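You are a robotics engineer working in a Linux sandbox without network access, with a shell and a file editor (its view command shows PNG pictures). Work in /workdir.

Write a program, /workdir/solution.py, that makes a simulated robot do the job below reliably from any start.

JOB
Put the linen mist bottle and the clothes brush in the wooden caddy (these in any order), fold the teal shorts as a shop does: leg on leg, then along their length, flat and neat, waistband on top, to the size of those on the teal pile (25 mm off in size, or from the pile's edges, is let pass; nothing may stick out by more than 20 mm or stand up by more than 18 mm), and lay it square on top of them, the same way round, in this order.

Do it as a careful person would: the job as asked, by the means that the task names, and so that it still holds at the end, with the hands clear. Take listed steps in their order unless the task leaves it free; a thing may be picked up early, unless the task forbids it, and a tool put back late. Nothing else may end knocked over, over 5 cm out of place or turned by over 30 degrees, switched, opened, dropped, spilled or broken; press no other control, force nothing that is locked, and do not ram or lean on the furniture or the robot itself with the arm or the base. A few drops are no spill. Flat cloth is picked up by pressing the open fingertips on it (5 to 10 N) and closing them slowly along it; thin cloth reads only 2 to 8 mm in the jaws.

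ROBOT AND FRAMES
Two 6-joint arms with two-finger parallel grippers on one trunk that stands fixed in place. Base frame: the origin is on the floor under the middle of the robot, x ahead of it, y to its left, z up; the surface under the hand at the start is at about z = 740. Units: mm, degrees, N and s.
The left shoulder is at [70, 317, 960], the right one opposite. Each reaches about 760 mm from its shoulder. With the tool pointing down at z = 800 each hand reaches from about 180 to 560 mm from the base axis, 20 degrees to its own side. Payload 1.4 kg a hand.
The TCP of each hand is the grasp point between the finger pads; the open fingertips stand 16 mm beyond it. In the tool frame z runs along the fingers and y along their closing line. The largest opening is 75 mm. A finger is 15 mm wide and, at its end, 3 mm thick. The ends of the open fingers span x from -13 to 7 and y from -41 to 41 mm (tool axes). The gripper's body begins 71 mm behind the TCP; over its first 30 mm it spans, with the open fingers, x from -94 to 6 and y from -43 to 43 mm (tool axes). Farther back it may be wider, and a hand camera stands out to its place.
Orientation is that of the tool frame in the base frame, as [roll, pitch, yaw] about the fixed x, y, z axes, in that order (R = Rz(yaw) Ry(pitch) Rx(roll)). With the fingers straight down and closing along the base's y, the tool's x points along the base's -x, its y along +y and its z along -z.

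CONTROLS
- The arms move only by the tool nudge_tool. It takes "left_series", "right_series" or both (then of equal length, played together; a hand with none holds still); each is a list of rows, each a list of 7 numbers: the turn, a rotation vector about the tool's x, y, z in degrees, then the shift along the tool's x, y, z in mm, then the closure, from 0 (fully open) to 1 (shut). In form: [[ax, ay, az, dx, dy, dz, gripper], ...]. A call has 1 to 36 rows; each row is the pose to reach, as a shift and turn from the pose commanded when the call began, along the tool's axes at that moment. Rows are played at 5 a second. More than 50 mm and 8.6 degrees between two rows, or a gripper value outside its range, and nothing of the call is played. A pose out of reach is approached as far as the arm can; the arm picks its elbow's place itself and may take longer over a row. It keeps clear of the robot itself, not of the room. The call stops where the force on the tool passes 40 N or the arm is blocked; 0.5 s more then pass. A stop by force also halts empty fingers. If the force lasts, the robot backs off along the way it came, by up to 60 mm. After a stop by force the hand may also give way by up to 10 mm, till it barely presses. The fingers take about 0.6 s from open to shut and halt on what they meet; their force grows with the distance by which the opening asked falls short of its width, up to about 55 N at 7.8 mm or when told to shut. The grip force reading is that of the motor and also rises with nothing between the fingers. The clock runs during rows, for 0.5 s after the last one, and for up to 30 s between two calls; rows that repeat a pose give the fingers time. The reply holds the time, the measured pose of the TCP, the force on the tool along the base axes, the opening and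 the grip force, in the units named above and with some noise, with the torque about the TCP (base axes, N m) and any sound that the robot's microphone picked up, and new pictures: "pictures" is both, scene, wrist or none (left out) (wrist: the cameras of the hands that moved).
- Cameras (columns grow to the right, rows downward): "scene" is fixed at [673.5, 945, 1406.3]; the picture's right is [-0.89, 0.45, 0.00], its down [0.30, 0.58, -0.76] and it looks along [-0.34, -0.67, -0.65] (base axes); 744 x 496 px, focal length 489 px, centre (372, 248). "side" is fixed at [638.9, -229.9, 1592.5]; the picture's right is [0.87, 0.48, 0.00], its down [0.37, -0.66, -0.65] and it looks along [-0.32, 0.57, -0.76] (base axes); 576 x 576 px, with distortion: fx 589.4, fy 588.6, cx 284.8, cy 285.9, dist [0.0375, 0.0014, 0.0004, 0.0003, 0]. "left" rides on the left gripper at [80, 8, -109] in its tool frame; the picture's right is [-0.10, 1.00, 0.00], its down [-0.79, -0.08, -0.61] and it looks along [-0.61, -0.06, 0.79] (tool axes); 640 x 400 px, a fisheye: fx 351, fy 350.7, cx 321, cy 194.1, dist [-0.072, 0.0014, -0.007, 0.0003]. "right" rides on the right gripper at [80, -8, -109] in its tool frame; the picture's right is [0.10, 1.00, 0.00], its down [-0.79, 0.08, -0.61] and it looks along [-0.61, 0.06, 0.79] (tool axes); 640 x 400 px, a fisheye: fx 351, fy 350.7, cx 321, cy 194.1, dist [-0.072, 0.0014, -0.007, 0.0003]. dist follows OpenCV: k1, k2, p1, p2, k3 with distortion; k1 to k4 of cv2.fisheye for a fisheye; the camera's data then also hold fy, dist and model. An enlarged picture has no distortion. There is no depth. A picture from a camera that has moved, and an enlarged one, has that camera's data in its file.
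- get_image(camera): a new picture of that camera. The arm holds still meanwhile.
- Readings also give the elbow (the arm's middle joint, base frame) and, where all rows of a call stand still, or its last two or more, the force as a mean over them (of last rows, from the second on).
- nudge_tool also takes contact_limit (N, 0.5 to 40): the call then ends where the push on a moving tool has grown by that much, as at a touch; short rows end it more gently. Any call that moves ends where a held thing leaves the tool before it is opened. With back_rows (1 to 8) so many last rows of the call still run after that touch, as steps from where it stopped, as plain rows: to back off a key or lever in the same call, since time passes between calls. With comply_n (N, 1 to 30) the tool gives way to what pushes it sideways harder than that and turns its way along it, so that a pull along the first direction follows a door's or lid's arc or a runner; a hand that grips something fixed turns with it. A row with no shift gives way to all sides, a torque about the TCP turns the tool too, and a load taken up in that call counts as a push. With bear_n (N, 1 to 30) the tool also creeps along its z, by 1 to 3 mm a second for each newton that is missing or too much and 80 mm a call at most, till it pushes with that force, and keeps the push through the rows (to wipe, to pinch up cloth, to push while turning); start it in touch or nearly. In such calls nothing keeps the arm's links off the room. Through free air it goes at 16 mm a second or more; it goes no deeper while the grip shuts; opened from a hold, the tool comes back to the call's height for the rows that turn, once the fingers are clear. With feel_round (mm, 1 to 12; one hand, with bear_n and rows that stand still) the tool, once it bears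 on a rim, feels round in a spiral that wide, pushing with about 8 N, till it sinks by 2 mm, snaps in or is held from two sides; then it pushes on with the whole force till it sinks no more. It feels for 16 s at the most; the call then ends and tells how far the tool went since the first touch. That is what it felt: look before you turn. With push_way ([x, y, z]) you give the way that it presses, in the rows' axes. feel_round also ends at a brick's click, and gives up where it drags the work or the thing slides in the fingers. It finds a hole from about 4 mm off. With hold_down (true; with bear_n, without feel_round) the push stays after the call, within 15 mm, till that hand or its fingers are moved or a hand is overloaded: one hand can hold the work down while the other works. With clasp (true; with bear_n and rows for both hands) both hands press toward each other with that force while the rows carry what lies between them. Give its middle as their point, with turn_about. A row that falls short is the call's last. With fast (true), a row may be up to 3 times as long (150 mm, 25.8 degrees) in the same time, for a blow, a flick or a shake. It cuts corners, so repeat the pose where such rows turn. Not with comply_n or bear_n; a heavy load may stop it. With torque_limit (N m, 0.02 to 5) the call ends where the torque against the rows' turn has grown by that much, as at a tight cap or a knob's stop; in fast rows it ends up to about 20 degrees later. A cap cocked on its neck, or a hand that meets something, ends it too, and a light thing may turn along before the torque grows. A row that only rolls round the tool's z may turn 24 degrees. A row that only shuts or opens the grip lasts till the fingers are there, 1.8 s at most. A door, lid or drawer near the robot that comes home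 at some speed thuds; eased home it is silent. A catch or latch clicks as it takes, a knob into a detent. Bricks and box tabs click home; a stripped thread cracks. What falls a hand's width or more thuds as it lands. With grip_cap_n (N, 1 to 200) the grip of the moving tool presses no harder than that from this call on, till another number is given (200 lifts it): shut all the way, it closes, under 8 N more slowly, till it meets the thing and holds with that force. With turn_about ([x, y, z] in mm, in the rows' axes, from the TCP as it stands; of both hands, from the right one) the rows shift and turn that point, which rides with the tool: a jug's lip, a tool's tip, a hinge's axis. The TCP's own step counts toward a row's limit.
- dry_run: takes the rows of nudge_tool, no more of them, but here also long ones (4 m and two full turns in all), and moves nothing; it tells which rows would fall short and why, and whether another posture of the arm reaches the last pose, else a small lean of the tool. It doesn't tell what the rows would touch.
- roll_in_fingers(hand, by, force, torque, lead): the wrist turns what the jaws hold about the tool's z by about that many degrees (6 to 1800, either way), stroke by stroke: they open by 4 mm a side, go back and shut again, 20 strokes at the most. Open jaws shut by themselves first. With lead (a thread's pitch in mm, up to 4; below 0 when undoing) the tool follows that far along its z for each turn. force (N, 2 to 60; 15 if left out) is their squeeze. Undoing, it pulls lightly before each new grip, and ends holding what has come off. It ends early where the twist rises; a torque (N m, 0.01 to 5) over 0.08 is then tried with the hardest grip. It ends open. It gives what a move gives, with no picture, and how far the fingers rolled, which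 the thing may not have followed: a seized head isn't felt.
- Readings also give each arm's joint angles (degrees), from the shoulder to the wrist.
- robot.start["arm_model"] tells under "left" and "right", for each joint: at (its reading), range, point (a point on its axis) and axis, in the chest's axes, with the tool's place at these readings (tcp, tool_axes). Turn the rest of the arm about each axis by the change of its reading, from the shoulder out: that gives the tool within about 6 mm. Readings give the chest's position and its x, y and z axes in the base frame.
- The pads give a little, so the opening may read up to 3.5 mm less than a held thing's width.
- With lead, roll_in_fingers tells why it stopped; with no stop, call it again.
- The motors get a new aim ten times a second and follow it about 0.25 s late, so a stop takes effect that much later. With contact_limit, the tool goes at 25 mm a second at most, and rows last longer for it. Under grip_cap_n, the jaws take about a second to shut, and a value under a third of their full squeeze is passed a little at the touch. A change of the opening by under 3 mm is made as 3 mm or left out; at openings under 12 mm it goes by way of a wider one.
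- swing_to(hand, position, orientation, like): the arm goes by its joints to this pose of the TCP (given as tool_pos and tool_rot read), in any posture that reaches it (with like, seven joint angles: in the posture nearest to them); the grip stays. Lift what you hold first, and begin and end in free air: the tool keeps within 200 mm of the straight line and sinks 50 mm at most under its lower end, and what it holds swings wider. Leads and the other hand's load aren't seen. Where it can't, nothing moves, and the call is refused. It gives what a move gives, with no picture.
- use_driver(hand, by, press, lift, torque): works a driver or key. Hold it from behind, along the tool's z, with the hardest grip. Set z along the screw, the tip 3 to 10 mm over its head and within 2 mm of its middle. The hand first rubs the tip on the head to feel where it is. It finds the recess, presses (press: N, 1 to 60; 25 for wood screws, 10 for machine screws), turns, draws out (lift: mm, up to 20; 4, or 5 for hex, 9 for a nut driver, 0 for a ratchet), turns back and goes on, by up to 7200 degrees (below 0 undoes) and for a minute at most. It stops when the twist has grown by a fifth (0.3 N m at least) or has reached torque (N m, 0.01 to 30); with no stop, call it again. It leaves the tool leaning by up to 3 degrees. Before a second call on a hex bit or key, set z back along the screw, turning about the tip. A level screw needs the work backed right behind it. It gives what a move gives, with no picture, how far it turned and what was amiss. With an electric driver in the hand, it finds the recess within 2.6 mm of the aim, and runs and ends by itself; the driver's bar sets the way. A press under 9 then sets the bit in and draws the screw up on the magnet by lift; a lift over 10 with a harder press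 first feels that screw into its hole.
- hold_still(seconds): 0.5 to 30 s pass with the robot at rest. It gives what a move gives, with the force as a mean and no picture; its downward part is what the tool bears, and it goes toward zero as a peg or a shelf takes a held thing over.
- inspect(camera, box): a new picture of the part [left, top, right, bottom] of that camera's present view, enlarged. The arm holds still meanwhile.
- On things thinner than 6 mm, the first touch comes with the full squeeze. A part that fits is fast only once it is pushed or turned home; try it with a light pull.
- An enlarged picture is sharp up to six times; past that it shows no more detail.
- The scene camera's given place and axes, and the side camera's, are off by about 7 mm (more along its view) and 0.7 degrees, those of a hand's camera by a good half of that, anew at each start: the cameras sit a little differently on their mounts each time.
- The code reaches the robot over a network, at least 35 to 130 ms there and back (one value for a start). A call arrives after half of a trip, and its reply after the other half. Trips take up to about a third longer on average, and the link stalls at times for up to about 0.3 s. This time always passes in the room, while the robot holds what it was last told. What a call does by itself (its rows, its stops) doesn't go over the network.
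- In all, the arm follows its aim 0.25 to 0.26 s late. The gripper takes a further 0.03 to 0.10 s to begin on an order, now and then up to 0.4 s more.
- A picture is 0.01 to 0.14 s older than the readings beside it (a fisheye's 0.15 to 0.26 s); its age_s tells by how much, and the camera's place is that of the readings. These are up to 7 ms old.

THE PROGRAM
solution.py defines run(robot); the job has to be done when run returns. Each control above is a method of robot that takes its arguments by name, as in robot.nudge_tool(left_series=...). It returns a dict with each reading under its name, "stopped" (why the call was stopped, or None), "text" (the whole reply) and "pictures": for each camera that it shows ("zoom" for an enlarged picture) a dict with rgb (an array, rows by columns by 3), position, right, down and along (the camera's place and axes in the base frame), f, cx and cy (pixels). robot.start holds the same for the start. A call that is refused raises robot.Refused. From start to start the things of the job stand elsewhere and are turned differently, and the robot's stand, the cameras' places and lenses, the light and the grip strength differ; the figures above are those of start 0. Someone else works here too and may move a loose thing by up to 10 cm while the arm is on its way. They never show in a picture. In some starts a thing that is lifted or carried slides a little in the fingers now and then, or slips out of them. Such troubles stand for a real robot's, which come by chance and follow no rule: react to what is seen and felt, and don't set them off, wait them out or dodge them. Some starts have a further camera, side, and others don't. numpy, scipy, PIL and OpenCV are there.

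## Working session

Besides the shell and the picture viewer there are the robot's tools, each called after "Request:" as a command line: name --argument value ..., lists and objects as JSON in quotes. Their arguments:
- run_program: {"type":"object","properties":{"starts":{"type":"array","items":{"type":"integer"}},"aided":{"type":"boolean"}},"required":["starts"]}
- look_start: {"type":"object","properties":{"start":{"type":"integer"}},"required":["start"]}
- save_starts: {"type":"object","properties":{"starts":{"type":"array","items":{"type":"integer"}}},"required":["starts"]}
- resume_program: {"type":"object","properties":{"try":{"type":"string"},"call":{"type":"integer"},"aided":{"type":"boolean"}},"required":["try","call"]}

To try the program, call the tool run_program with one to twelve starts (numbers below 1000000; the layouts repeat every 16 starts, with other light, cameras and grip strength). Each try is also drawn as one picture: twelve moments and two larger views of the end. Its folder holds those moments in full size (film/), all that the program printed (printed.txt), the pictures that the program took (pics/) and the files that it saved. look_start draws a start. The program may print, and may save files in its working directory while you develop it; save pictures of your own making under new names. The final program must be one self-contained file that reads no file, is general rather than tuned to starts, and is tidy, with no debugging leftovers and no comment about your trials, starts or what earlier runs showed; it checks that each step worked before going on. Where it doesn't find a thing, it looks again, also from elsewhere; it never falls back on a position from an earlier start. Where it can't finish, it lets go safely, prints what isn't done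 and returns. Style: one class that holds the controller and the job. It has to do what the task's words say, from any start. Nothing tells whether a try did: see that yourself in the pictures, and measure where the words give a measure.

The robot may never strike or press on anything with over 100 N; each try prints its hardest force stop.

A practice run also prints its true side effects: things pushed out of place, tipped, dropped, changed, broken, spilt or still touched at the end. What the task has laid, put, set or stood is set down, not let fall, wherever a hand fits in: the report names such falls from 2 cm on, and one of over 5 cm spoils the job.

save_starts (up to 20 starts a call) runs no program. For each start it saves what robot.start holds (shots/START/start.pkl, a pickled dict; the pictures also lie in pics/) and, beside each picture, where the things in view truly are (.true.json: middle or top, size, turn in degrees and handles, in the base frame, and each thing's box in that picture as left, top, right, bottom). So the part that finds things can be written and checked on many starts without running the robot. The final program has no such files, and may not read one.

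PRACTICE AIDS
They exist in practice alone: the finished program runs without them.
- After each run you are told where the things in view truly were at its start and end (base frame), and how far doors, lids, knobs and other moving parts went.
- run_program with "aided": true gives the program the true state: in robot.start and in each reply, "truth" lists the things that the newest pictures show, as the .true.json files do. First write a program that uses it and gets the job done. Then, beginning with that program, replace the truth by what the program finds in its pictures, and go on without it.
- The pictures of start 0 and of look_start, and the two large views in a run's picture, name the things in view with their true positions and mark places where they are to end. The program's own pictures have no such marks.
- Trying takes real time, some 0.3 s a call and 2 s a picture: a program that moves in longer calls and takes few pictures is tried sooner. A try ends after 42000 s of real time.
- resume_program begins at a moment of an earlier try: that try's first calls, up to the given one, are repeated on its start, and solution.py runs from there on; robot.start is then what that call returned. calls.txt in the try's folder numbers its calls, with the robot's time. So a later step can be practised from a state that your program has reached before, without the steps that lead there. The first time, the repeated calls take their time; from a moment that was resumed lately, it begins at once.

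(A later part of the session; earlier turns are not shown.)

View /workdir/dev/m2.png

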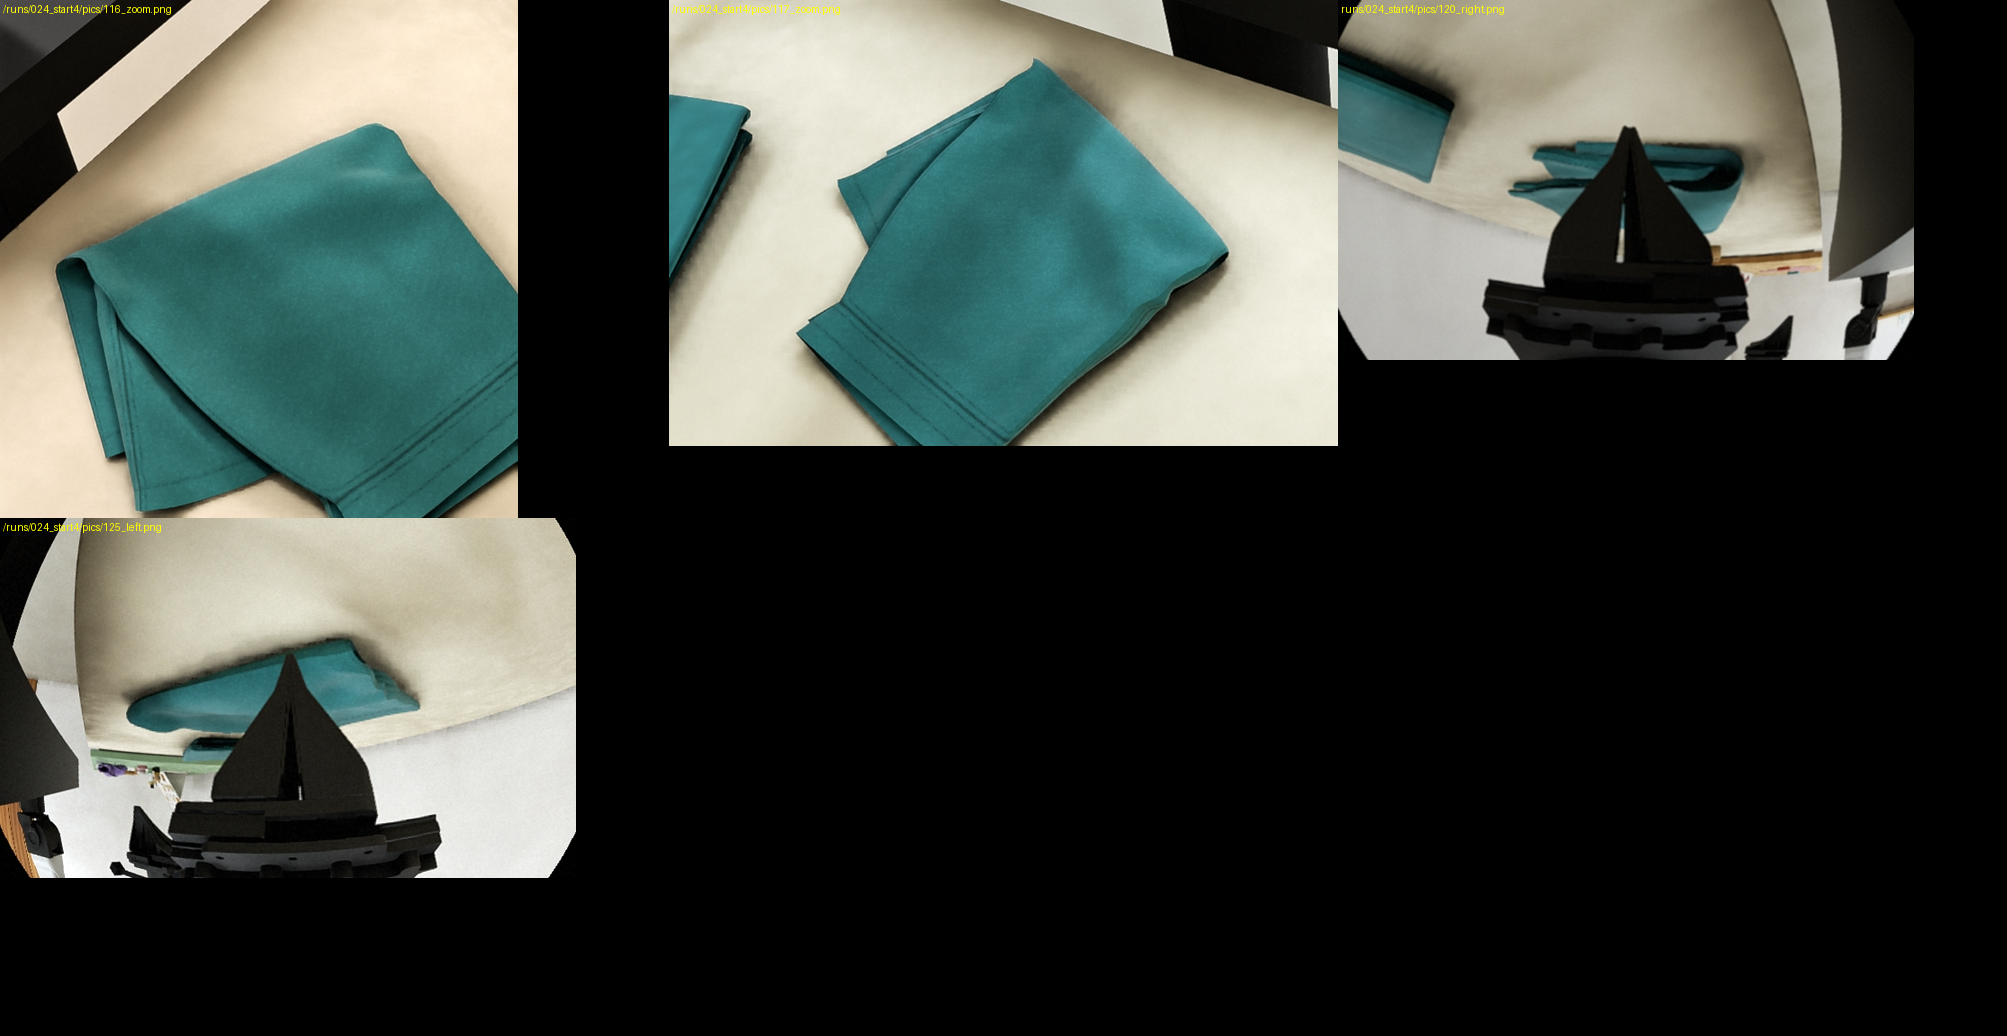

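View /workdir/dev/m1.png

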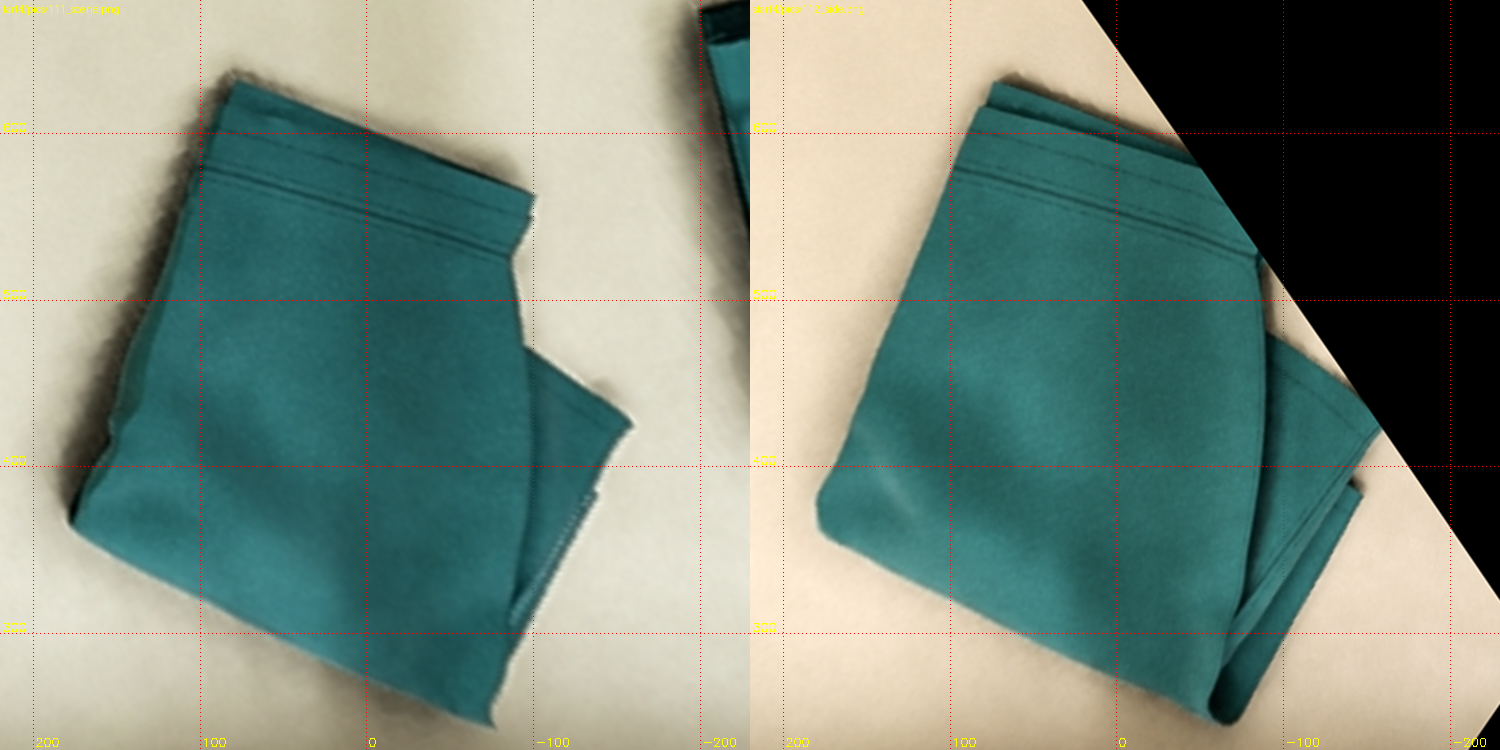

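```bash
cd /workdir; ls dev; cat dev/base.py
```

```text
base.py
cal_4_scene.npy
cal_4_side.npy
calan.py
calfit.py
calres.pkl
e1.py
e10.py
e2.py
e3.py
e4.py
e5.py
e6.py
e7.py
e8.py
e9.py
f1.py
f2.py
f3.py
f4.py
f5.py
f6.py
f7.py
fitcam.py
fitcol.py
g1.py
g2.py
g3.py
geo.py
m1.png
m2.png
mk.sh
montage.py
outline.npy
piles.py
show.sh
view.py
import time, pickle
import numpy as np, cv2
from scipy.spatial.transform import Rotation as Rot, Slerp

DOWN = np.diag([-1.0, 1.0, -1.0])
def rotm(axis, deg):
    a = np.asarray(axis, float); return Rot.from_rotvec(a/np.linalg.norm(a)*np.radians(deg)).as_matrix()
def rpy(a): return Rot.from_euler('xyz', a, degrees=True).as_matrix()
def torpy(R): return Rot.from_matrix(R).as_euler('xyz', degrees=True)
def rvec(R): return Rot.from_matrix(R).as_rotvec(degrees=True)
def orient(yaw=0.0, lean=0.0, toward=None):
    """fingers down, turned by yaw, leaning so that the fingers point toward azimuth `toward`"""
    toward = yaw if toward is None else toward
    t = np.radians(toward)
    return rotm([np.sin(t), -np.cos(t), 0], lean) @ rotm([0, 0, 1], yaw) @ DOWN

class Arm:
    def __init__(self, model, chest=(0, 0, 960.0)):
        k = [0, 1, 3, 4, 5, 6]
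        self.at = np.array(model['at'])[k]; self.rng = np.array(model['range'])[k]
        self.pt = np.array(model['point'])[k] + chest
        ax = np.array(model['axis'])[k]; self.ax = ax/np.linalg.norm(ax, axis=1, keepdims=True)
        self.tcp = np.array(model['tcp']) + chest
        u, _, vt = np.linalg.svd(np.array(model['tool_axes']).T); self.R = u@vt
    def fk(self, q, jac=False):
        R = np.eye(3); t = np.zeros(3); A = []; P = []
        for a, p, d in zip(self.ax, self.pt, np.radians(q-self.at)):
            A.append(R@a); P.append(R@p+t)
            r = cv2.Rodrigues(a*d)[0]; t = R@(p-r@p)+t; R = R@r
        pos = R@self.tcp+t
        if not jac: return pos, R@self.R
        A = np.array(A); P = np.array(P)
        return pos, R@self.R, np.vstack([np.cross(A, pos-P).T, A.T]), P
    cal = np.zeros(9)
    def slack(self, q):
        p, R, J, P = self.fk(q, True); A = J[3:].T; tau = np.zeros(6)
        for c, m, f in (((P[1]+P[2])/2, 1.5, 1), ((P[2]+P[3])/2, 1.2, 2), ((P[4]+p)/2, 1.3, 5)):
            tau[:f+1] += np.einsum('ij,ij->i', A, np.cross(c-P, [0, 0, -9.81e-3*m]))[:f+1]
        return self.cal[:6]+np.r_[0, self.cal[6:9], self.cal[8], 0]*tau
    def shift(self, q, pos, R, s):
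        p0, R0 = self.fk(q); p1, R1 = self.fk(q+s*self.slack(q))
        return pos+p1-p0, R1@R0.T@R
    def ik(self, pos, R, q0=None, margin=2.0):
        if q0 is None:
            az = np.degrees(np.arctan2(*(pos-self.pt[0])[1::-1]))
            q0 = np.array([az*self.ax[0, 2], 50, 70, 50, 90, 0.0])
        q = np.array(q0, float)
        for _ in range(60):
            p, r, J, _ = self.fk(q, True)
            e = np.r_[pos-p, 200*cv2.Rodrigues(R@r.T)[0].ravel()]; J[3:] *= 200
            if np.linalg.norm(e) < 0.2: break
            dq = np.degrees(np.linalg.solve(J.T@J+100*np.eye(6), J.T@e))
            dq *= min(1, 20/np.abs(dq).max())
            q = np.clip(q+dq, self.rng[:, 0]+margin, self.rng[:, 1]-margin)
        return q, np.linalg.norm(e)

class Base:
    def __init__(self, robot):
        self.robot = robot; self.r = robot.start; self.log = []
        am = robot.start.get('arm_model') or ARM
        self.arm = {h: Arm(am[h]) for h in (L, R_)}
        for h in self.arm: self.arm[h].cal = np.array(CAL[h])
        self.cmd = {h: self.pose(h) for h in ('left', 'right')}
        self.grip = {h: (0.0 if self.r[h+'_finger_gap'] > 70 else 1.0) for h in self.cmd}
        self.w0 = time.time()
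    def reach(self, h, pos, R):
        arm = self.arm[h]; pos = np.array(pos, float); d = pos-arm.pt[0]
        for extra in range(0, 80, 2):
            Q = rotm([d[1], -d[0], 0], extra)@R
            q, e = arm.ik(pos, Q, margin=4)
            if e < 1 and q[2] > 24: return Q
        print('UNREACHABLE', h, pos); return R
    def goal(self, h, pos, R, *g): return (np.array(pos, float), self.reach(h, pos, R), *g)
    def tip(self, h, P, R, *g):
        P = np.array(P, float); Q = self.reach(h, P-16*R[:, 2], R); Q = self.reach(h, P-16*Q[:, 2], Q)
        return (P-16*Q[:, 2], Q, *g)
    def q(self, h): return np.array(self.r[h+'_joint angles'])[[0, 1, 3, 4, 5, 6]]
    def pose(self, h): return self.arm[h].shift(self.q(h), np.array(self.r[h+'_tool_pos'], float), rpy(self.r[h+'_tool_rot']), 1)
    def asread(self, h, poses):
        q = self.q(h); out = []
        for p, R, *g in poses:
            q, e = self.arm[h].ik(p, R, q); out.append((*self.arm[h].shift(q, p, R, -1), *g))
        return out
    def take(self, r, tag=''):
        if 't' in r: self.r = r
        for k in r:
            if 'out of reach' in k: print('SHORT', k[:5], r[k])
        self.log.append((tag, {k: v for k, v in r.items() if k != 'pictures'}, {h: (c[0].copy(), c[1].copy()) for h, c in self.cmd.items()}))
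        return r
    def show(self, tag, hands=('left', 'right')):
        for h in hands:
            p, R = self.pose(h); c, C = self.cmd[h]
            print(f"{tag} {self.r['t']:.1f} {h[0]} {p.round().astype(int)} e{(p-c).round().astype(int)} Fz {self.r[h+'_contact_force'][2]} gap {self.r[h+'_finger_gap']} gf {self.r[h+'_gripper_force']}")
    def play(self, paths, **kw):
        """paths: hand -> list of (pos, R, grip), one per row"""
        n = max(len(p) for p in paths.values())
        paths = {h: p+[p[-1]]*(n-len(p)) for h, p in paths.items()}
        fine = {h: [] for h in paths}; last = {h: (*self.cmd[h], self.grip[h]) for h in paths}
        for k in range(n):
            m = max(len(self.line(h, *paths[h][k], speed=230, start=last[h])) for h in paths)
            if kw.get('fast'): m = 1
            for h in paths: fine[h] += self.line(h, *paths[h][k], start=last[h], n=m); last[h] = paths[h][k]
        paths = fine; n = len(paths[h])
        pics = kw.pop('pictures', None)
        for i in range(0, n, 36):
            args = dict(kw)
            if pics and i+36 >= n: args['pictures'] = pics
            for h, path in paths.items():
                (c, C), *rows = self.asread(h, [self.cmd[h]]+path[i:i+36])
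                args[h+'_series'] = [[*map(float, rvec(C.T@R)), *map(float, C.T@(p-c)), float(g)] for p, R, g in rows]
            r = self.robot.nudge_tool(**args)
            for h, path in paths.items():
                p, R, g = path[i:i+36][-1]; self.cmd[h] = (np.array(p, float), R); self.grip[h] = g
            self.take(r, 'play')
            for h in paths:
                if r['stopped'] and 'measured one' in r['stopped']: self.cmd[h] = self.pose(h)
                elif r['stopped'] or any('out of reach' in k for k in r): self.cmd[h] = (self.pose(h)[0], self.cmd[h][1])
                elif 'bear_n' in kw:
                    w = self.cmd[h][1]@np.array(kw.get('push_way', [0, 0, 1.0]))
                    self.cmd[h] = (self.cmd[h][0]+w*(w@(self.pose(h)[0]-self.cmd[h][0])+3), self.cmd[h][1])
            if r['stopped']: print('STOP', r['stopped'][:70]); break
        return r
    def line(self, h, pos=None, R=None, grip=None, speed=150, start=None, n=None):
        c, C, g = start or (*self.cmd[h], self.grip[h])
        pos = c if pos is None else np.array(pos, float); R = C if R is None else R; grip = g if grip is None else grip
        v = rvec(C.T@R)
        n = n or int(max(1, np.ceil(np.linalg.norm(pos-c)/(speed/5)), np.ceil(np.linalg.norm(v)/7.5)))
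        return [(c+(pos-c)*k/n, C@Rot.from_rotvec(v*k/n, degrees=True).as_matrix(), g+(grip-g)*k/n) for k in range(1, n+1)]
    def go(self, h, pos=None, R=None, grip=None, speed=150, n=None, **kw):
        return self.play({h: self.line(h, pos, R, grip, speed, n=n)}, **kw)
    def both(self, goals, speed=150, n=None, **kw):
        n = n or max(len(self.line(h, *g, speed=speed)) for h, g in goals.items())
        return self.play({h: self.line(h, *g, n=n) for h, g in goals.items()}, **kw)
    def dry(self, goals):
        args = {}
        for h, g in goals.items():
            (c, C), (p, R) = self.asread(h, [self.cmd[h], (np.array(g[0], float), g[1])])
            args[h+'_series'] = [[*map(float, rvec(C.T@R)), *map(float, C.T@(p-c)), self.grip[h]]]
        return self.robot.dry_run(**args)['text']
    def sync(self):
        for h in self.cmd:
            if np.linalg.norm(self.pose(h)[0]-self.cmd[h][0]) > 3.5: self.cmd[h] = (self.pose(h)[0], self.cmd[h][1])
    def press(self, h, force=8):
        way = list(map(float, self.cmd[h][1].T@[0, 0, -1.0]))
        self.go(h, n=9, bear_n=force, push_way=way); self.show('bear', [h])
    def close(self, h, to=0.84, sweep=0.0, rate=6.0, pics=None):
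        """sweep: +1 keeps the finger on the tool's +y side still, -1 the other"""
        c, C = self.cmd[h]; g0 = self.grip[h]; y = C[:, 1]*[1, 1, 0]; x = np.cross(y, [0, 0, 1.0])
        for _ in range(3):
            g1 = 1-self.r[h+'_finger_gap']/75
            n = int(np.ceil((to-g1)*75/rate))
            if to-g1 < 0.05: break
            path = [(c+x*(k % 2)*(not sweep)+sweep*y*37.5*(g-g0), C, g) for k, g in enumerate(np.linspace(g1, to, n+1)[1:])]
            if not self.play({h: path}, pictures=pics)['stopped']: break
        self.show('close', [h])
    def shut(self, h):
        self.go(h, grip=1, n=1); self.show('shut', [h])
    def pinch(self, h, force=8, **kw): self.press(h, force); self.close(h, **kw); self.shut(h)
    def zoom(self, cam, P, half=60):
        p = self.robot.start['pictures'].get(cam) or self.fixed[cam]
        d = np.array(P)-p['position']; u = p['cx']+p['f']*(d@p['right'])/(d@p['along']); v = p['cy']+p['f']*(d@p['down'])/(d@p['along'])
        return self.robot.inspect(camera=cam, box=[int(u-1.5*half), int(v-half), int(u+1.5*half), int(v+half)])
    def wall(self): print('wall', round(time.time()-self.w0), 't', self.r['t'])
    def shorts(self):
        for t in self.log[-1][1].get('truth', []):
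            if t['name'] == 'teal shorts': print({k: t[k] for k in ('own_corners', 'neck', 'top_z', 'lies_open') if k in t})
    def swing(self, h, pos, R):
        pos = np.array(pos, float); p, Q = self.arm[h].shift(self.arm[h].ik(pos, R)[0], pos, R, -1)
        r = self.robot.swing_to(hand=h, position=list(map(float, p)), orientation=list(map(float, torpy(Q))))
        self.cmd[h] = (np.array(pos, float), R); return self.take(r, 'swing')
    def pic(self, cam): return self.take(self.robot.get_image(camera=cam), 'pic '+cam)['pictures'][cam]
    def save(self): pickle.dump(self.log, open('log.pkl', 'wb'))

L, R_ = 'left', 'right'
def u2(a): return np.array([np.cos(np.radians(a)), np.sin(np.radians(a)), 0])
np.set_printoptions(suppress=True)
ARM = {'left': {'at': [-28.71, 15.17, 0.0, 93.46, 71.12, 90.34, -28.4], 'range': [[-148.0, 173.0], [-88.0, 118.0], [0.0, 0.0], [2.0, 175.0], [-88.0, 88.0], [2.0, 178.0], [-118.0, 118.0]], 'point': [[60.0, 300.0, -40.9], [77.6, 309.6, 0.0], [77.6, 309.6, 0.0], [138.1, 342.8, 254.8], [358.6, 463.5, 233.4], [393.5, 482.7, 159.6], [358.9, 463.9, 124.1]], 'axis': [[0.0, 0.0, -1.0], [-0.4804, 0.8771, 0.0], [0.0, 0.0, 0.0], [-0.4804, 0.8771, 0.0], [-0.4804, 0.8771, 0.0], [0.877, 0.4804, 0.0043], [-0.0009, -0.0073, 1.0]], 'slides': [False, False, False, False, False, False, False], 'tcp': [315.0, 464.7, -6.9], 'tool_axes': [[-1.0, -0.0054, -0.001], [-0.0054, 1.0, 0.0073], [0.0009, 0.0073, -1.0]]}, 'right': {'at': [53.35, 35.54, 0.0, 63.94, 80.24, 89.63, 53.11], 'range': [[-148.0, 173.0], [-88.0, 118.0], [0.0, 0.0], [2.0, 175.0], [-88.0, 88.0], [2.0, 178.0], [-118.0, 118.0]], 'point': [[60.0, -300.0, -40.9], [71.9, -283.9, 0.0], [71.9, -283.9, 0.0], [163.5, -160.8, 214.8], [313.7, 41.0, 233.7], [337.5, 72.9, 159.9], [313.8, 41.5, 124.4]], 'axis':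 [[0.0, 0.0, 1.0], [-0.8023, 0.597, 0.0], [0.0, 0.0, 0.0], [-0.8023, 0.597, 0.0], [-0.8023, 0.597, 0.0], [-0.597, -0.8022, -0.005], [-0.0022, 0.0079, -1.0]], 'slides': [False, False, False, False, False, False, False], 'tcp': [269.6, 42.4, -6.5], 'tool_axes': [[-1.0, -0.0041, 0.0021], [-0.0041, 1.0, 0.0079], [-0.0022, 0.0079, -1.0]]}}

CAL = {'left': [-1.58, 0.83, -1.81, 1.58, -2.34, -0.93, -0.02, 0.03, 1.3], 'right': [0.21, 0.68, -1.18, 0.92, 1.74, 4.28, 0, -0.23, 1.05]}
```

```bash
cd /workdir/dev; for f in e2.py f4.py f6.py f7.py g1.py g2.py g3.py geo.py view.py show.sh mk.sh; do echo "#### $f"; cat $f; done
```

```text
#### e2.py
def u2(a): return np.array([np.cos(np.radians(a)), np.sin(np.radians(a)), 0])
def run(robot):
    np.set_printoptions(suppress=True)
    j = Base(robot); L = 'left'
    T = {t['name']: t for t in robot.start['truth'] if 'centre' in t}
    b = np.array(T['linen mist bottle']['centre']); k = np.array(T['clothes brush']['centre']); ky = T['clothes brush']['yaw']
    c = np.array(T['wooden caddy']['centre']); cy = T['wooden caddy']['yaw']+90
    az = lambda p: np.degrees(np.arctan2(p[1]-300, p[0]-60))
    j.swing('right', [300, -300, 950], orient(0))
    R = orient(az(b), 30)
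    j.swing(L, np.r_[b[:2], 930]-60*u2(az(b)), R)
    j.go(L, np.r_[b[:2], 812]-60*R[:, 2], pictures='wrist'); j.show('pre', [L])
    j.go(L, np.r_[b[:2], 812], speed=80)
    j.go(L, grip=1, grip_cap_n=25, pictures='wrist'); j.show('grip', [L])
    j.go(L, np.r_[b[:2], 865], speed=100)
    t = c+38*u2(cy)+29*u2(cy+90)
    j.go(L, np.r_[t[:2], 865], orient(az(t), 30), pictures='wrist'); j.show('over', [L])
    j.go(L, np.r_[t[:2], 830], speed=80)
    j.go(L, np.r_[t[:2], 808], speed=20, contact_limit=5); j.show('down', [L])
    j.cmd[L] = (j.pose(L)[0], j.cmd[L][1])
    j.go(L, grip=0.1, n=3)
    j.go(L, j.cmd[L][0]-90*j.cmd[L][1][:, 2]); j.show('back', [L])
    R = orient(ky, 30)
    j.go(L, np.r_[k[:2], 890]-20*u2(ky), R)
    j.go(L, np.r_[k[:2], 800]-20*u2(ky), R, pictures='wrist')
    j.go(L, np.r_[k[:2], 761], R, speed=60); j.show('pre', [L])
    j.go(L, grip=1, pictures='wrist'); j.show('grip', [L])
    j.go(L, np.r_[k[:2], 815])
    t = c-14*u2(cy)-24*u2(cy+90)
    j.go(L, np.r_[t[:2], 815]-60*u2(cy), orient(cy, 30))
    j.go(L, np.r_[t[:2], 812], pictures='wrist')
    j.go(L, np.r_[t[:2], 780], speed=60)
    j.go(L, np.r_[t[:2], 758], speed=20, contact_limit=5); j.show('down', [L])
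    j.cmd[L] = (j.pose(L)[0], j.cmd[L][1])
    j.go(L, grip=0.38, n=2, pictures='both')
    j.go(L, j.cmd[L][0]-90*j.cmd[L][1][:, 2]); j.show('back', [L])
    j.go(L, [400, 350, 880], orient(0), grip=0, grip_cap_n=200, pictures='wrist')
    print('wall', time.time()-j.w0)
    # cloth
    j.go(L, [460, 365, 770]); j.show('pre', [L])
    j.go(L, n=8, bear_n=7); j.show('bear', [L]); print(j.r['text'][:600])
    j.go(L, grip=1, n=12, bear_n=7, pictures='both'); j.show('pinch', [L]); print('wall', time.time()-j.w0)
    j.cmd[L] = (j.pose(L)[0], j.cmd[L][1])
    j.go(L, [460, 340, 850], pictures='both'); j.show('lift', [L])
    j.go(L, [460, 220, 950], orient(0, 10), pictures='both'); j.show('lift', [L])
    j.go(L, [460, 50, 950], orient(0, 20, -30), pictures='both'); j.show('lift', [L])
    j.go(L, [460, -90, 860], orient(0, 35, -45), pictures='both'); j.show('lift', [L])
    j.go(L, [460, -165, 780], orient(0, 40, -50), pictures='both'); j.show('lift', [L])
    j.go(L, grip=0, n=4)
    j.go(L, [400, -100, 900], pictures='both'); j.show('lift', [L])
    j.swing(L, [300, 400, 950], orient(0)); j.pic('scene')
    j.save(); print('wall', time.time()-j.w0)
#### f4.py
def run(robot):
    j = Base(robot); j.fixed = {'scene': j.pic('scene'), 'side': j.pic('side')}
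    j.swing(L, [428, 100, 830], orient(0))
    j.swing(R_, [280, -100, 900], orient(0))
    j.go(L, [428, 100, 772]); j.pinch(L); j.wall()
    j.go(L, [440, 100, 850], pictures='both'); j.sync(); j.pic('side')
    j.go(L, [450, 100, 900], rotm([1,0,0], -35)@orient(0), pictures='both'); j.sync(); j.pic('side')
    RR = rotm([1,0,0], 25)@orient(0)
    j.go(R_, [300, 80, 900], RR, pictures='wrist'); j.show('over'); j.pic('side'); j.wall()
#### f6.py
def run(robot):
    j = Base(robot)
    RR = rotm([1,0,0], 30)@orient(0)
    j.both({L: ([460, 100, 828], rotm([1,0,0], -8)@orient(0, -6)), R_: ([295, 30, 860], RR)}, pictures='wrist'); j.sync()
    j.go(R_, [295, 75, 840], RR, 0.15)
    j.go(R_, [295, 99, 780], RR, pictures='wrist'); j.pic('side'); j.show('over')
    j.shut(R_); j.pic(R_)
    j.go(L, [455, 100, 785], orient(0, -6)); j.go(L, grip=0.6, n=2); j.go(L, [480, 120, 900], orient(0), grip=0.25, pictures='both')
    j.go(L, [620, 100, 850], orient(0, 42), pictures='wrist'); j.pic('side'); j.shorts(); j.wall()
#### f7.py
def run(robot):
    j = Base(robot)
    j.go(L, [660, 100, 775], orient(0, 42), 0.25); j.pinch(L); j.wall()
    def at(P, th, z, sep=405, roll=-30, rr=0):
        P = np.r_[P, z]
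        return {L: j.goal(L, P+sep*u2(th), rotm(u2(th), roll)@orient(th, 42)), R_: j.goal(R_, P, rotm(u2(th), rr)@orient(th, 0))}
    j.both(at([280, 100], 0, 815, 398, -10, 10), pictures='both'); j.show('lift'); j.sync()
    j.both(at([262, 20], 12, 930), speed=200); j.show('lift'); j.sync()
    j.both(at([250, -130], 25, 1035), speed=200, pictures='both'); j.show('lift'); j.sync(); j.pic('side'); j.wall()
    G = [at(np.array([250, -130])+s*np.array([35, 335]), 25-17*s, 772+263*(1-s)**1.5) for s in np.linspace(0, 1, 15)[1:]]
    j.play({h: [(*g[h], 1) for g in G[:7]] for h in (L, R_)}, pictures='scene'); j.pic('side')
    j.play({h: [(*g[h], 1) for g in G[7:]] for h in (L, R_)}, pictures='scene'); j.show('lay')
    j.both({h: (*j.cmd[h], 0.55) for h in (L, R_)}, n=2)
    j.both({h: (j.cmd[h][0]+[0, 25, 70],) for h in (L, R_)})
    j.swing(R_, [300, -300, 950], orient(0)); j.swing(L, [250, 450, 950], orient(0))
    j.pic('scene'); j.shorts(); j.pic('side')
    j.wall()
#### g1.py
def run(robot):
    j = Base(robot)
    a = np.array([462, 266, 0.]); b = np.array([462, -7, 0.]); n = u2(90); Z = np.array([0, 0, 1.])
    RL = orient(0, 10, -90); RR = orient(0, 10, 90)
    j.swing(L, a+830*Z, RL); j.swing(R_, *j.goal(R_, b+830*Z, RR))
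    j.both({L: j.tip(L, a-7*n+765*Z, RL, 0.33), R_: j.tip(R_, b+7*n+768*Z, RR, 0.33)}, pictures='wrist')
    j.pinch(L, sweep=-1); j.pinch(R_, sweep=1)
    j.pic(L); j.pic(R_); j.wall()
    tl, tr = [j.pose(h)[0]+16*j.pose(h)[1][:, 2] for h in (L, R_)]; print(tl, tr)
    sep = tl[1]-tr[1]; inset = 266-tl[1]
    def at(P, th, z, lean=60, roll=0):
        P = np.r_[P[:2], z]; v = u2(th+90); Q = rotm(v, -roll)
        return {L: j.tip(L, P, Q@orient(th, lean, th-90)), R_: j.tip(R_, P-sep*v, Q@orient(th, 10, th+90))}
    j.both(at(tl, 0, 820, 35), pictures='both'); j.show('lift'); j.sync()
    C = np.array([387, -262, 0.]); u = u2(14); v = u2(104)
    j.both(at([540, 100], 5, 980), speed=200)
    j.both(at(C+245*u+(110-inset)*v, 14, 1060), speed=200, pictures='both'); j.show('lift'); j.sync(); j.pic('side'); j.wall()
    G = [at(C+(245-233*s)*u+(110*(1-s)**1.5-inset)*v, 14, 790+270*(1-s)**1.2, 60, 20*s) for s in np.linspace(0, 1, 15)[1:]]
    j.play({h: [(*g[h], 1) for g in G[:7]] for h in (L, R_)}, pictures='both')
    j.play({h: [(*g[h], 1) for g in G[7:]] for h in (L, R_)}, pictures='both'); j.show('lay')
    j.both({h: (*j.cmd[h], 0.75) for h in (L, R_)}, n=2)
    j.both({L: (j.cmd[L][0]+55*v+15*Z,), R_: (j.cmd[R_][0]-20*v+40*Z,)}, speed=100)
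    j.go(L, j.cmd[L][0]+60*v+80*Z)
    j.swing(L, [250, 400, 950], orient(0)); j.go(R_, j.cmd[R_][0]+60*Z-40*u)
    j.swing(R_, *j.goal(R_, [500, -400, 1020], orient(14, 0))); j.pic(R_)
    j.swing(R_, *j.goal(R_, [330, -400, 950], orient(14, 10))); j.pic(R_)
    j.pic('scene'); j.shorts(); j.wall()
#### g2.py
def run(robot):
    j = Base(robot); Z = np.array([0, 0, 1.]); sep = 223
    def at(M, th, z, lean=50, roll=0):
        M = np.r_[M[:2], z]; v = u2(th+90); Q = rotm(v, -roll)
        return {L: j.tip(L, M+sep/2*v, Q@orient(th, lean, th-90)), R_: j.tip(R_, M-sep/2*v, Q@orient(th, 25, th+90))}
    def path(G, **kw): j.play({h: [(*g[h], 1) for g in G] for h in (L, R_)}, **kw)
    G = [at([630-330*s, 50], 0, 757+273*(1-s), 50, 0) for s in np.linspace(0, 1, 15)[1:]]
    path(G[:6], pictures='scene'); path(G[6:], pictures='both'); j.show('lay'); j.pic('side'); j.shorts()
    j.both(at([380, 50], 0, 755), speed=80, pictures='scene'); j.shorts()
    j.both(at([340, 50], 0, 755), speed=80)
    path([at([340, 50], -a, 755) for a in np.linspace(0, 30, 9)[1:]], pictures='scene'); j.shorts()
    v = u2(60)
    j.both({h: (*j.cmd[h], 0.75) for h in (L, R_)}, n=2)
    j.both({L: (j.cmd[L][0]+55*v+15*Z,), R_: (j.cmd[R_][0]-40*v+30*Z,)}, speed=100)
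    j.both({L: (j.cmd[L][0]+40*v+80*Z,), R_: (j.cmd[R_][0]-40*v+80*Z,)})
    j.swing(L, [250, 400, 950], orient(0)); j.swing(R_, [300, -300, 950], orient(0))
    j.pic('scene'); j.pic('side'); j.shorts(); j.wall()
#### g3.py
def run(robot):
    j = Base(robot); j.fixed = {'scene': j.pic('scene'), 'side': j.pic('side')}
    j.zoom('side', [400, -20, 760], 90); j.zoom('scene', [400, 0, 760], 90)
    j.swing(R_, [290, -230, 900], orient(50, 0)); j.go(R_, [260, -210, 800], orient(50, 35)); j.pic(R_)
    j.go(R_, [290, -230, 900], orient(50, 0))
    j.swing(L, [290, 200, 900], orient(-50, 0)); j.go(L, [290, 200, 800], orient(-50, 35)); j.pic(L)
    j.wall()
#### geo.py
import numpy as np, cv2, pickle, json
def project(p, P):
    P=np.asarray(P,float); d=P-np.asarray(p['position'])
    x=d@np.asarray(p['right']); y=d@np.asarray(p['down']); z=d@np.asarray(p['along'])
    f=p['f']; fy=p.get('fy',f)
    if p.get('model')=='fisheye':
        r=np.hypot(x,y); th=np.arctan2(r,z); k=p['dist']
        td=th*(1+k[0]*th**2+k[1]*th**4+k[2]*th**6+k[3]*th**8)
        s=td/np.maximum(r,1e-9); u=x*s; v=y*s; ok=th<1.25
    else:
        ok=z>1; z=np.maximum(z,1); u=x/z; v=y/z
        if 'dist' in p:
            k1,k2,p1,p2,k3=p['dist']; r2=u*u+v*v; g=1+k1*r2+k2*r2**2+k3*r2**3
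            ok=ok&(r2<2)
            u,v=u*g+2*p1*u*v+p2*(r2+2*u*u), v*g+p1*(r2+2*v*v)+2*p2*u*v
    return np.stack([np.where(ok,u*f+p['cx'],-1e4), np.where(ok,v*fy+p['cy'],-1e4)],-1)
def top(p, z=740, xr=(150,800), yr=(-650,700), s=1.0):
    # picture: up = +x, left = +y
    xs=np.arange(xr[1],xr[0],-s); ys=np.arange(yr[1],yr[0],-s)
    X,Y=np.meshgrid(xs,ys,indexing='ij')
    uv=project(p,np.stack([X,Y,np.full_like(X,z,dtype=float)],-1)).astype(np.float32)
    return cv2.remap(np.ascontiguousarray(p['rgb']),uv[...,0]-0.5,uv[...,1]-0.5,cv2.INTER_CUBIC)
def grid(im,xr,yr,s,step=100):
    im=im.copy()
    for x in range(int(np.ceil(xr[0]/step))*step,int(xr[1]),step):
        r=int((xr[1]-x)/s); im[r,::4]=(255,0,0); cv2.putText(im,str(x),(2,r-2),0,0.4,(255,255,0),1)
    for y in range(int(np.ceil(yr[0]/step))*step,int(yr[1]),step):
        c=min(int((yr[1]-y)/s),im.shape[1]-1); im[::4,c]=(255,0,0); cv2.putText(im,str(y),(c+2,im.shape[0]-4),0,0.4,(255,255,0),1)
    return im
def load(i): return pickle.load(open(f'/workdir/shots/{i}/start.pkl','rb'))
def loadpic(f):
    from PIL import Image
    p=json.load(open(f.replace('.png','.json'))); p['rgb']=np.array(Image.open(f).convert('RGB')); return p
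#### view.py
import sys, glob, re
from fitcam import *
from montage import montage
M=np.load('/workdir/dev/outline.npy')
def cal(start,cam):
    import os
    f=f'/workdir/dev/cal_{start}_{cam}.npy'
    if not os.path.exists(f):
        p=load(start)['pictures'][cam]; np.save(f,fit(p,M,np.array([450,100,744.]))[0])
    return np.load(f)
def topview(f,z=748,xr=(170,790),yr=(-620,450),s=1.0):
    start=int(re.search(r'start(\d+)',f).group(1)); cam='scene' if 'scene' in f else 'side'
    p=moved(loadpic(f),cal(start,cam),np.array([450,100,744.]))
    return grid(top(p,z,xr,yr,s),xr,yr,s)
if __name__=='__main__':
    a=sys.argv; z,x0,x1,y0,y1,s=map(float,a[1:7])
    montage([topview(f,z,(x0,x1),(y0,y1),s) for f in a[7:]],min(3,len(a)-7),'/workdir/dev/m1.png',1,[f[-24:] for f in a[7:]])
#### show.sh
#!/bin/bash
# show.sh run cols scale pattern...
r=$1; c=$2; s=$3; shift 3; f=""
for p in "$@"; do f="$f $(ls /workdir/runs/$r*/pics/$p.png)"; done
python3 /workdir/dev/montage.py /workdir/dev/m2.png $c $s $f
#### mk.sh
#!/bin/bash
cd /workdir/dev; cat "$@" > ../solution.py
```

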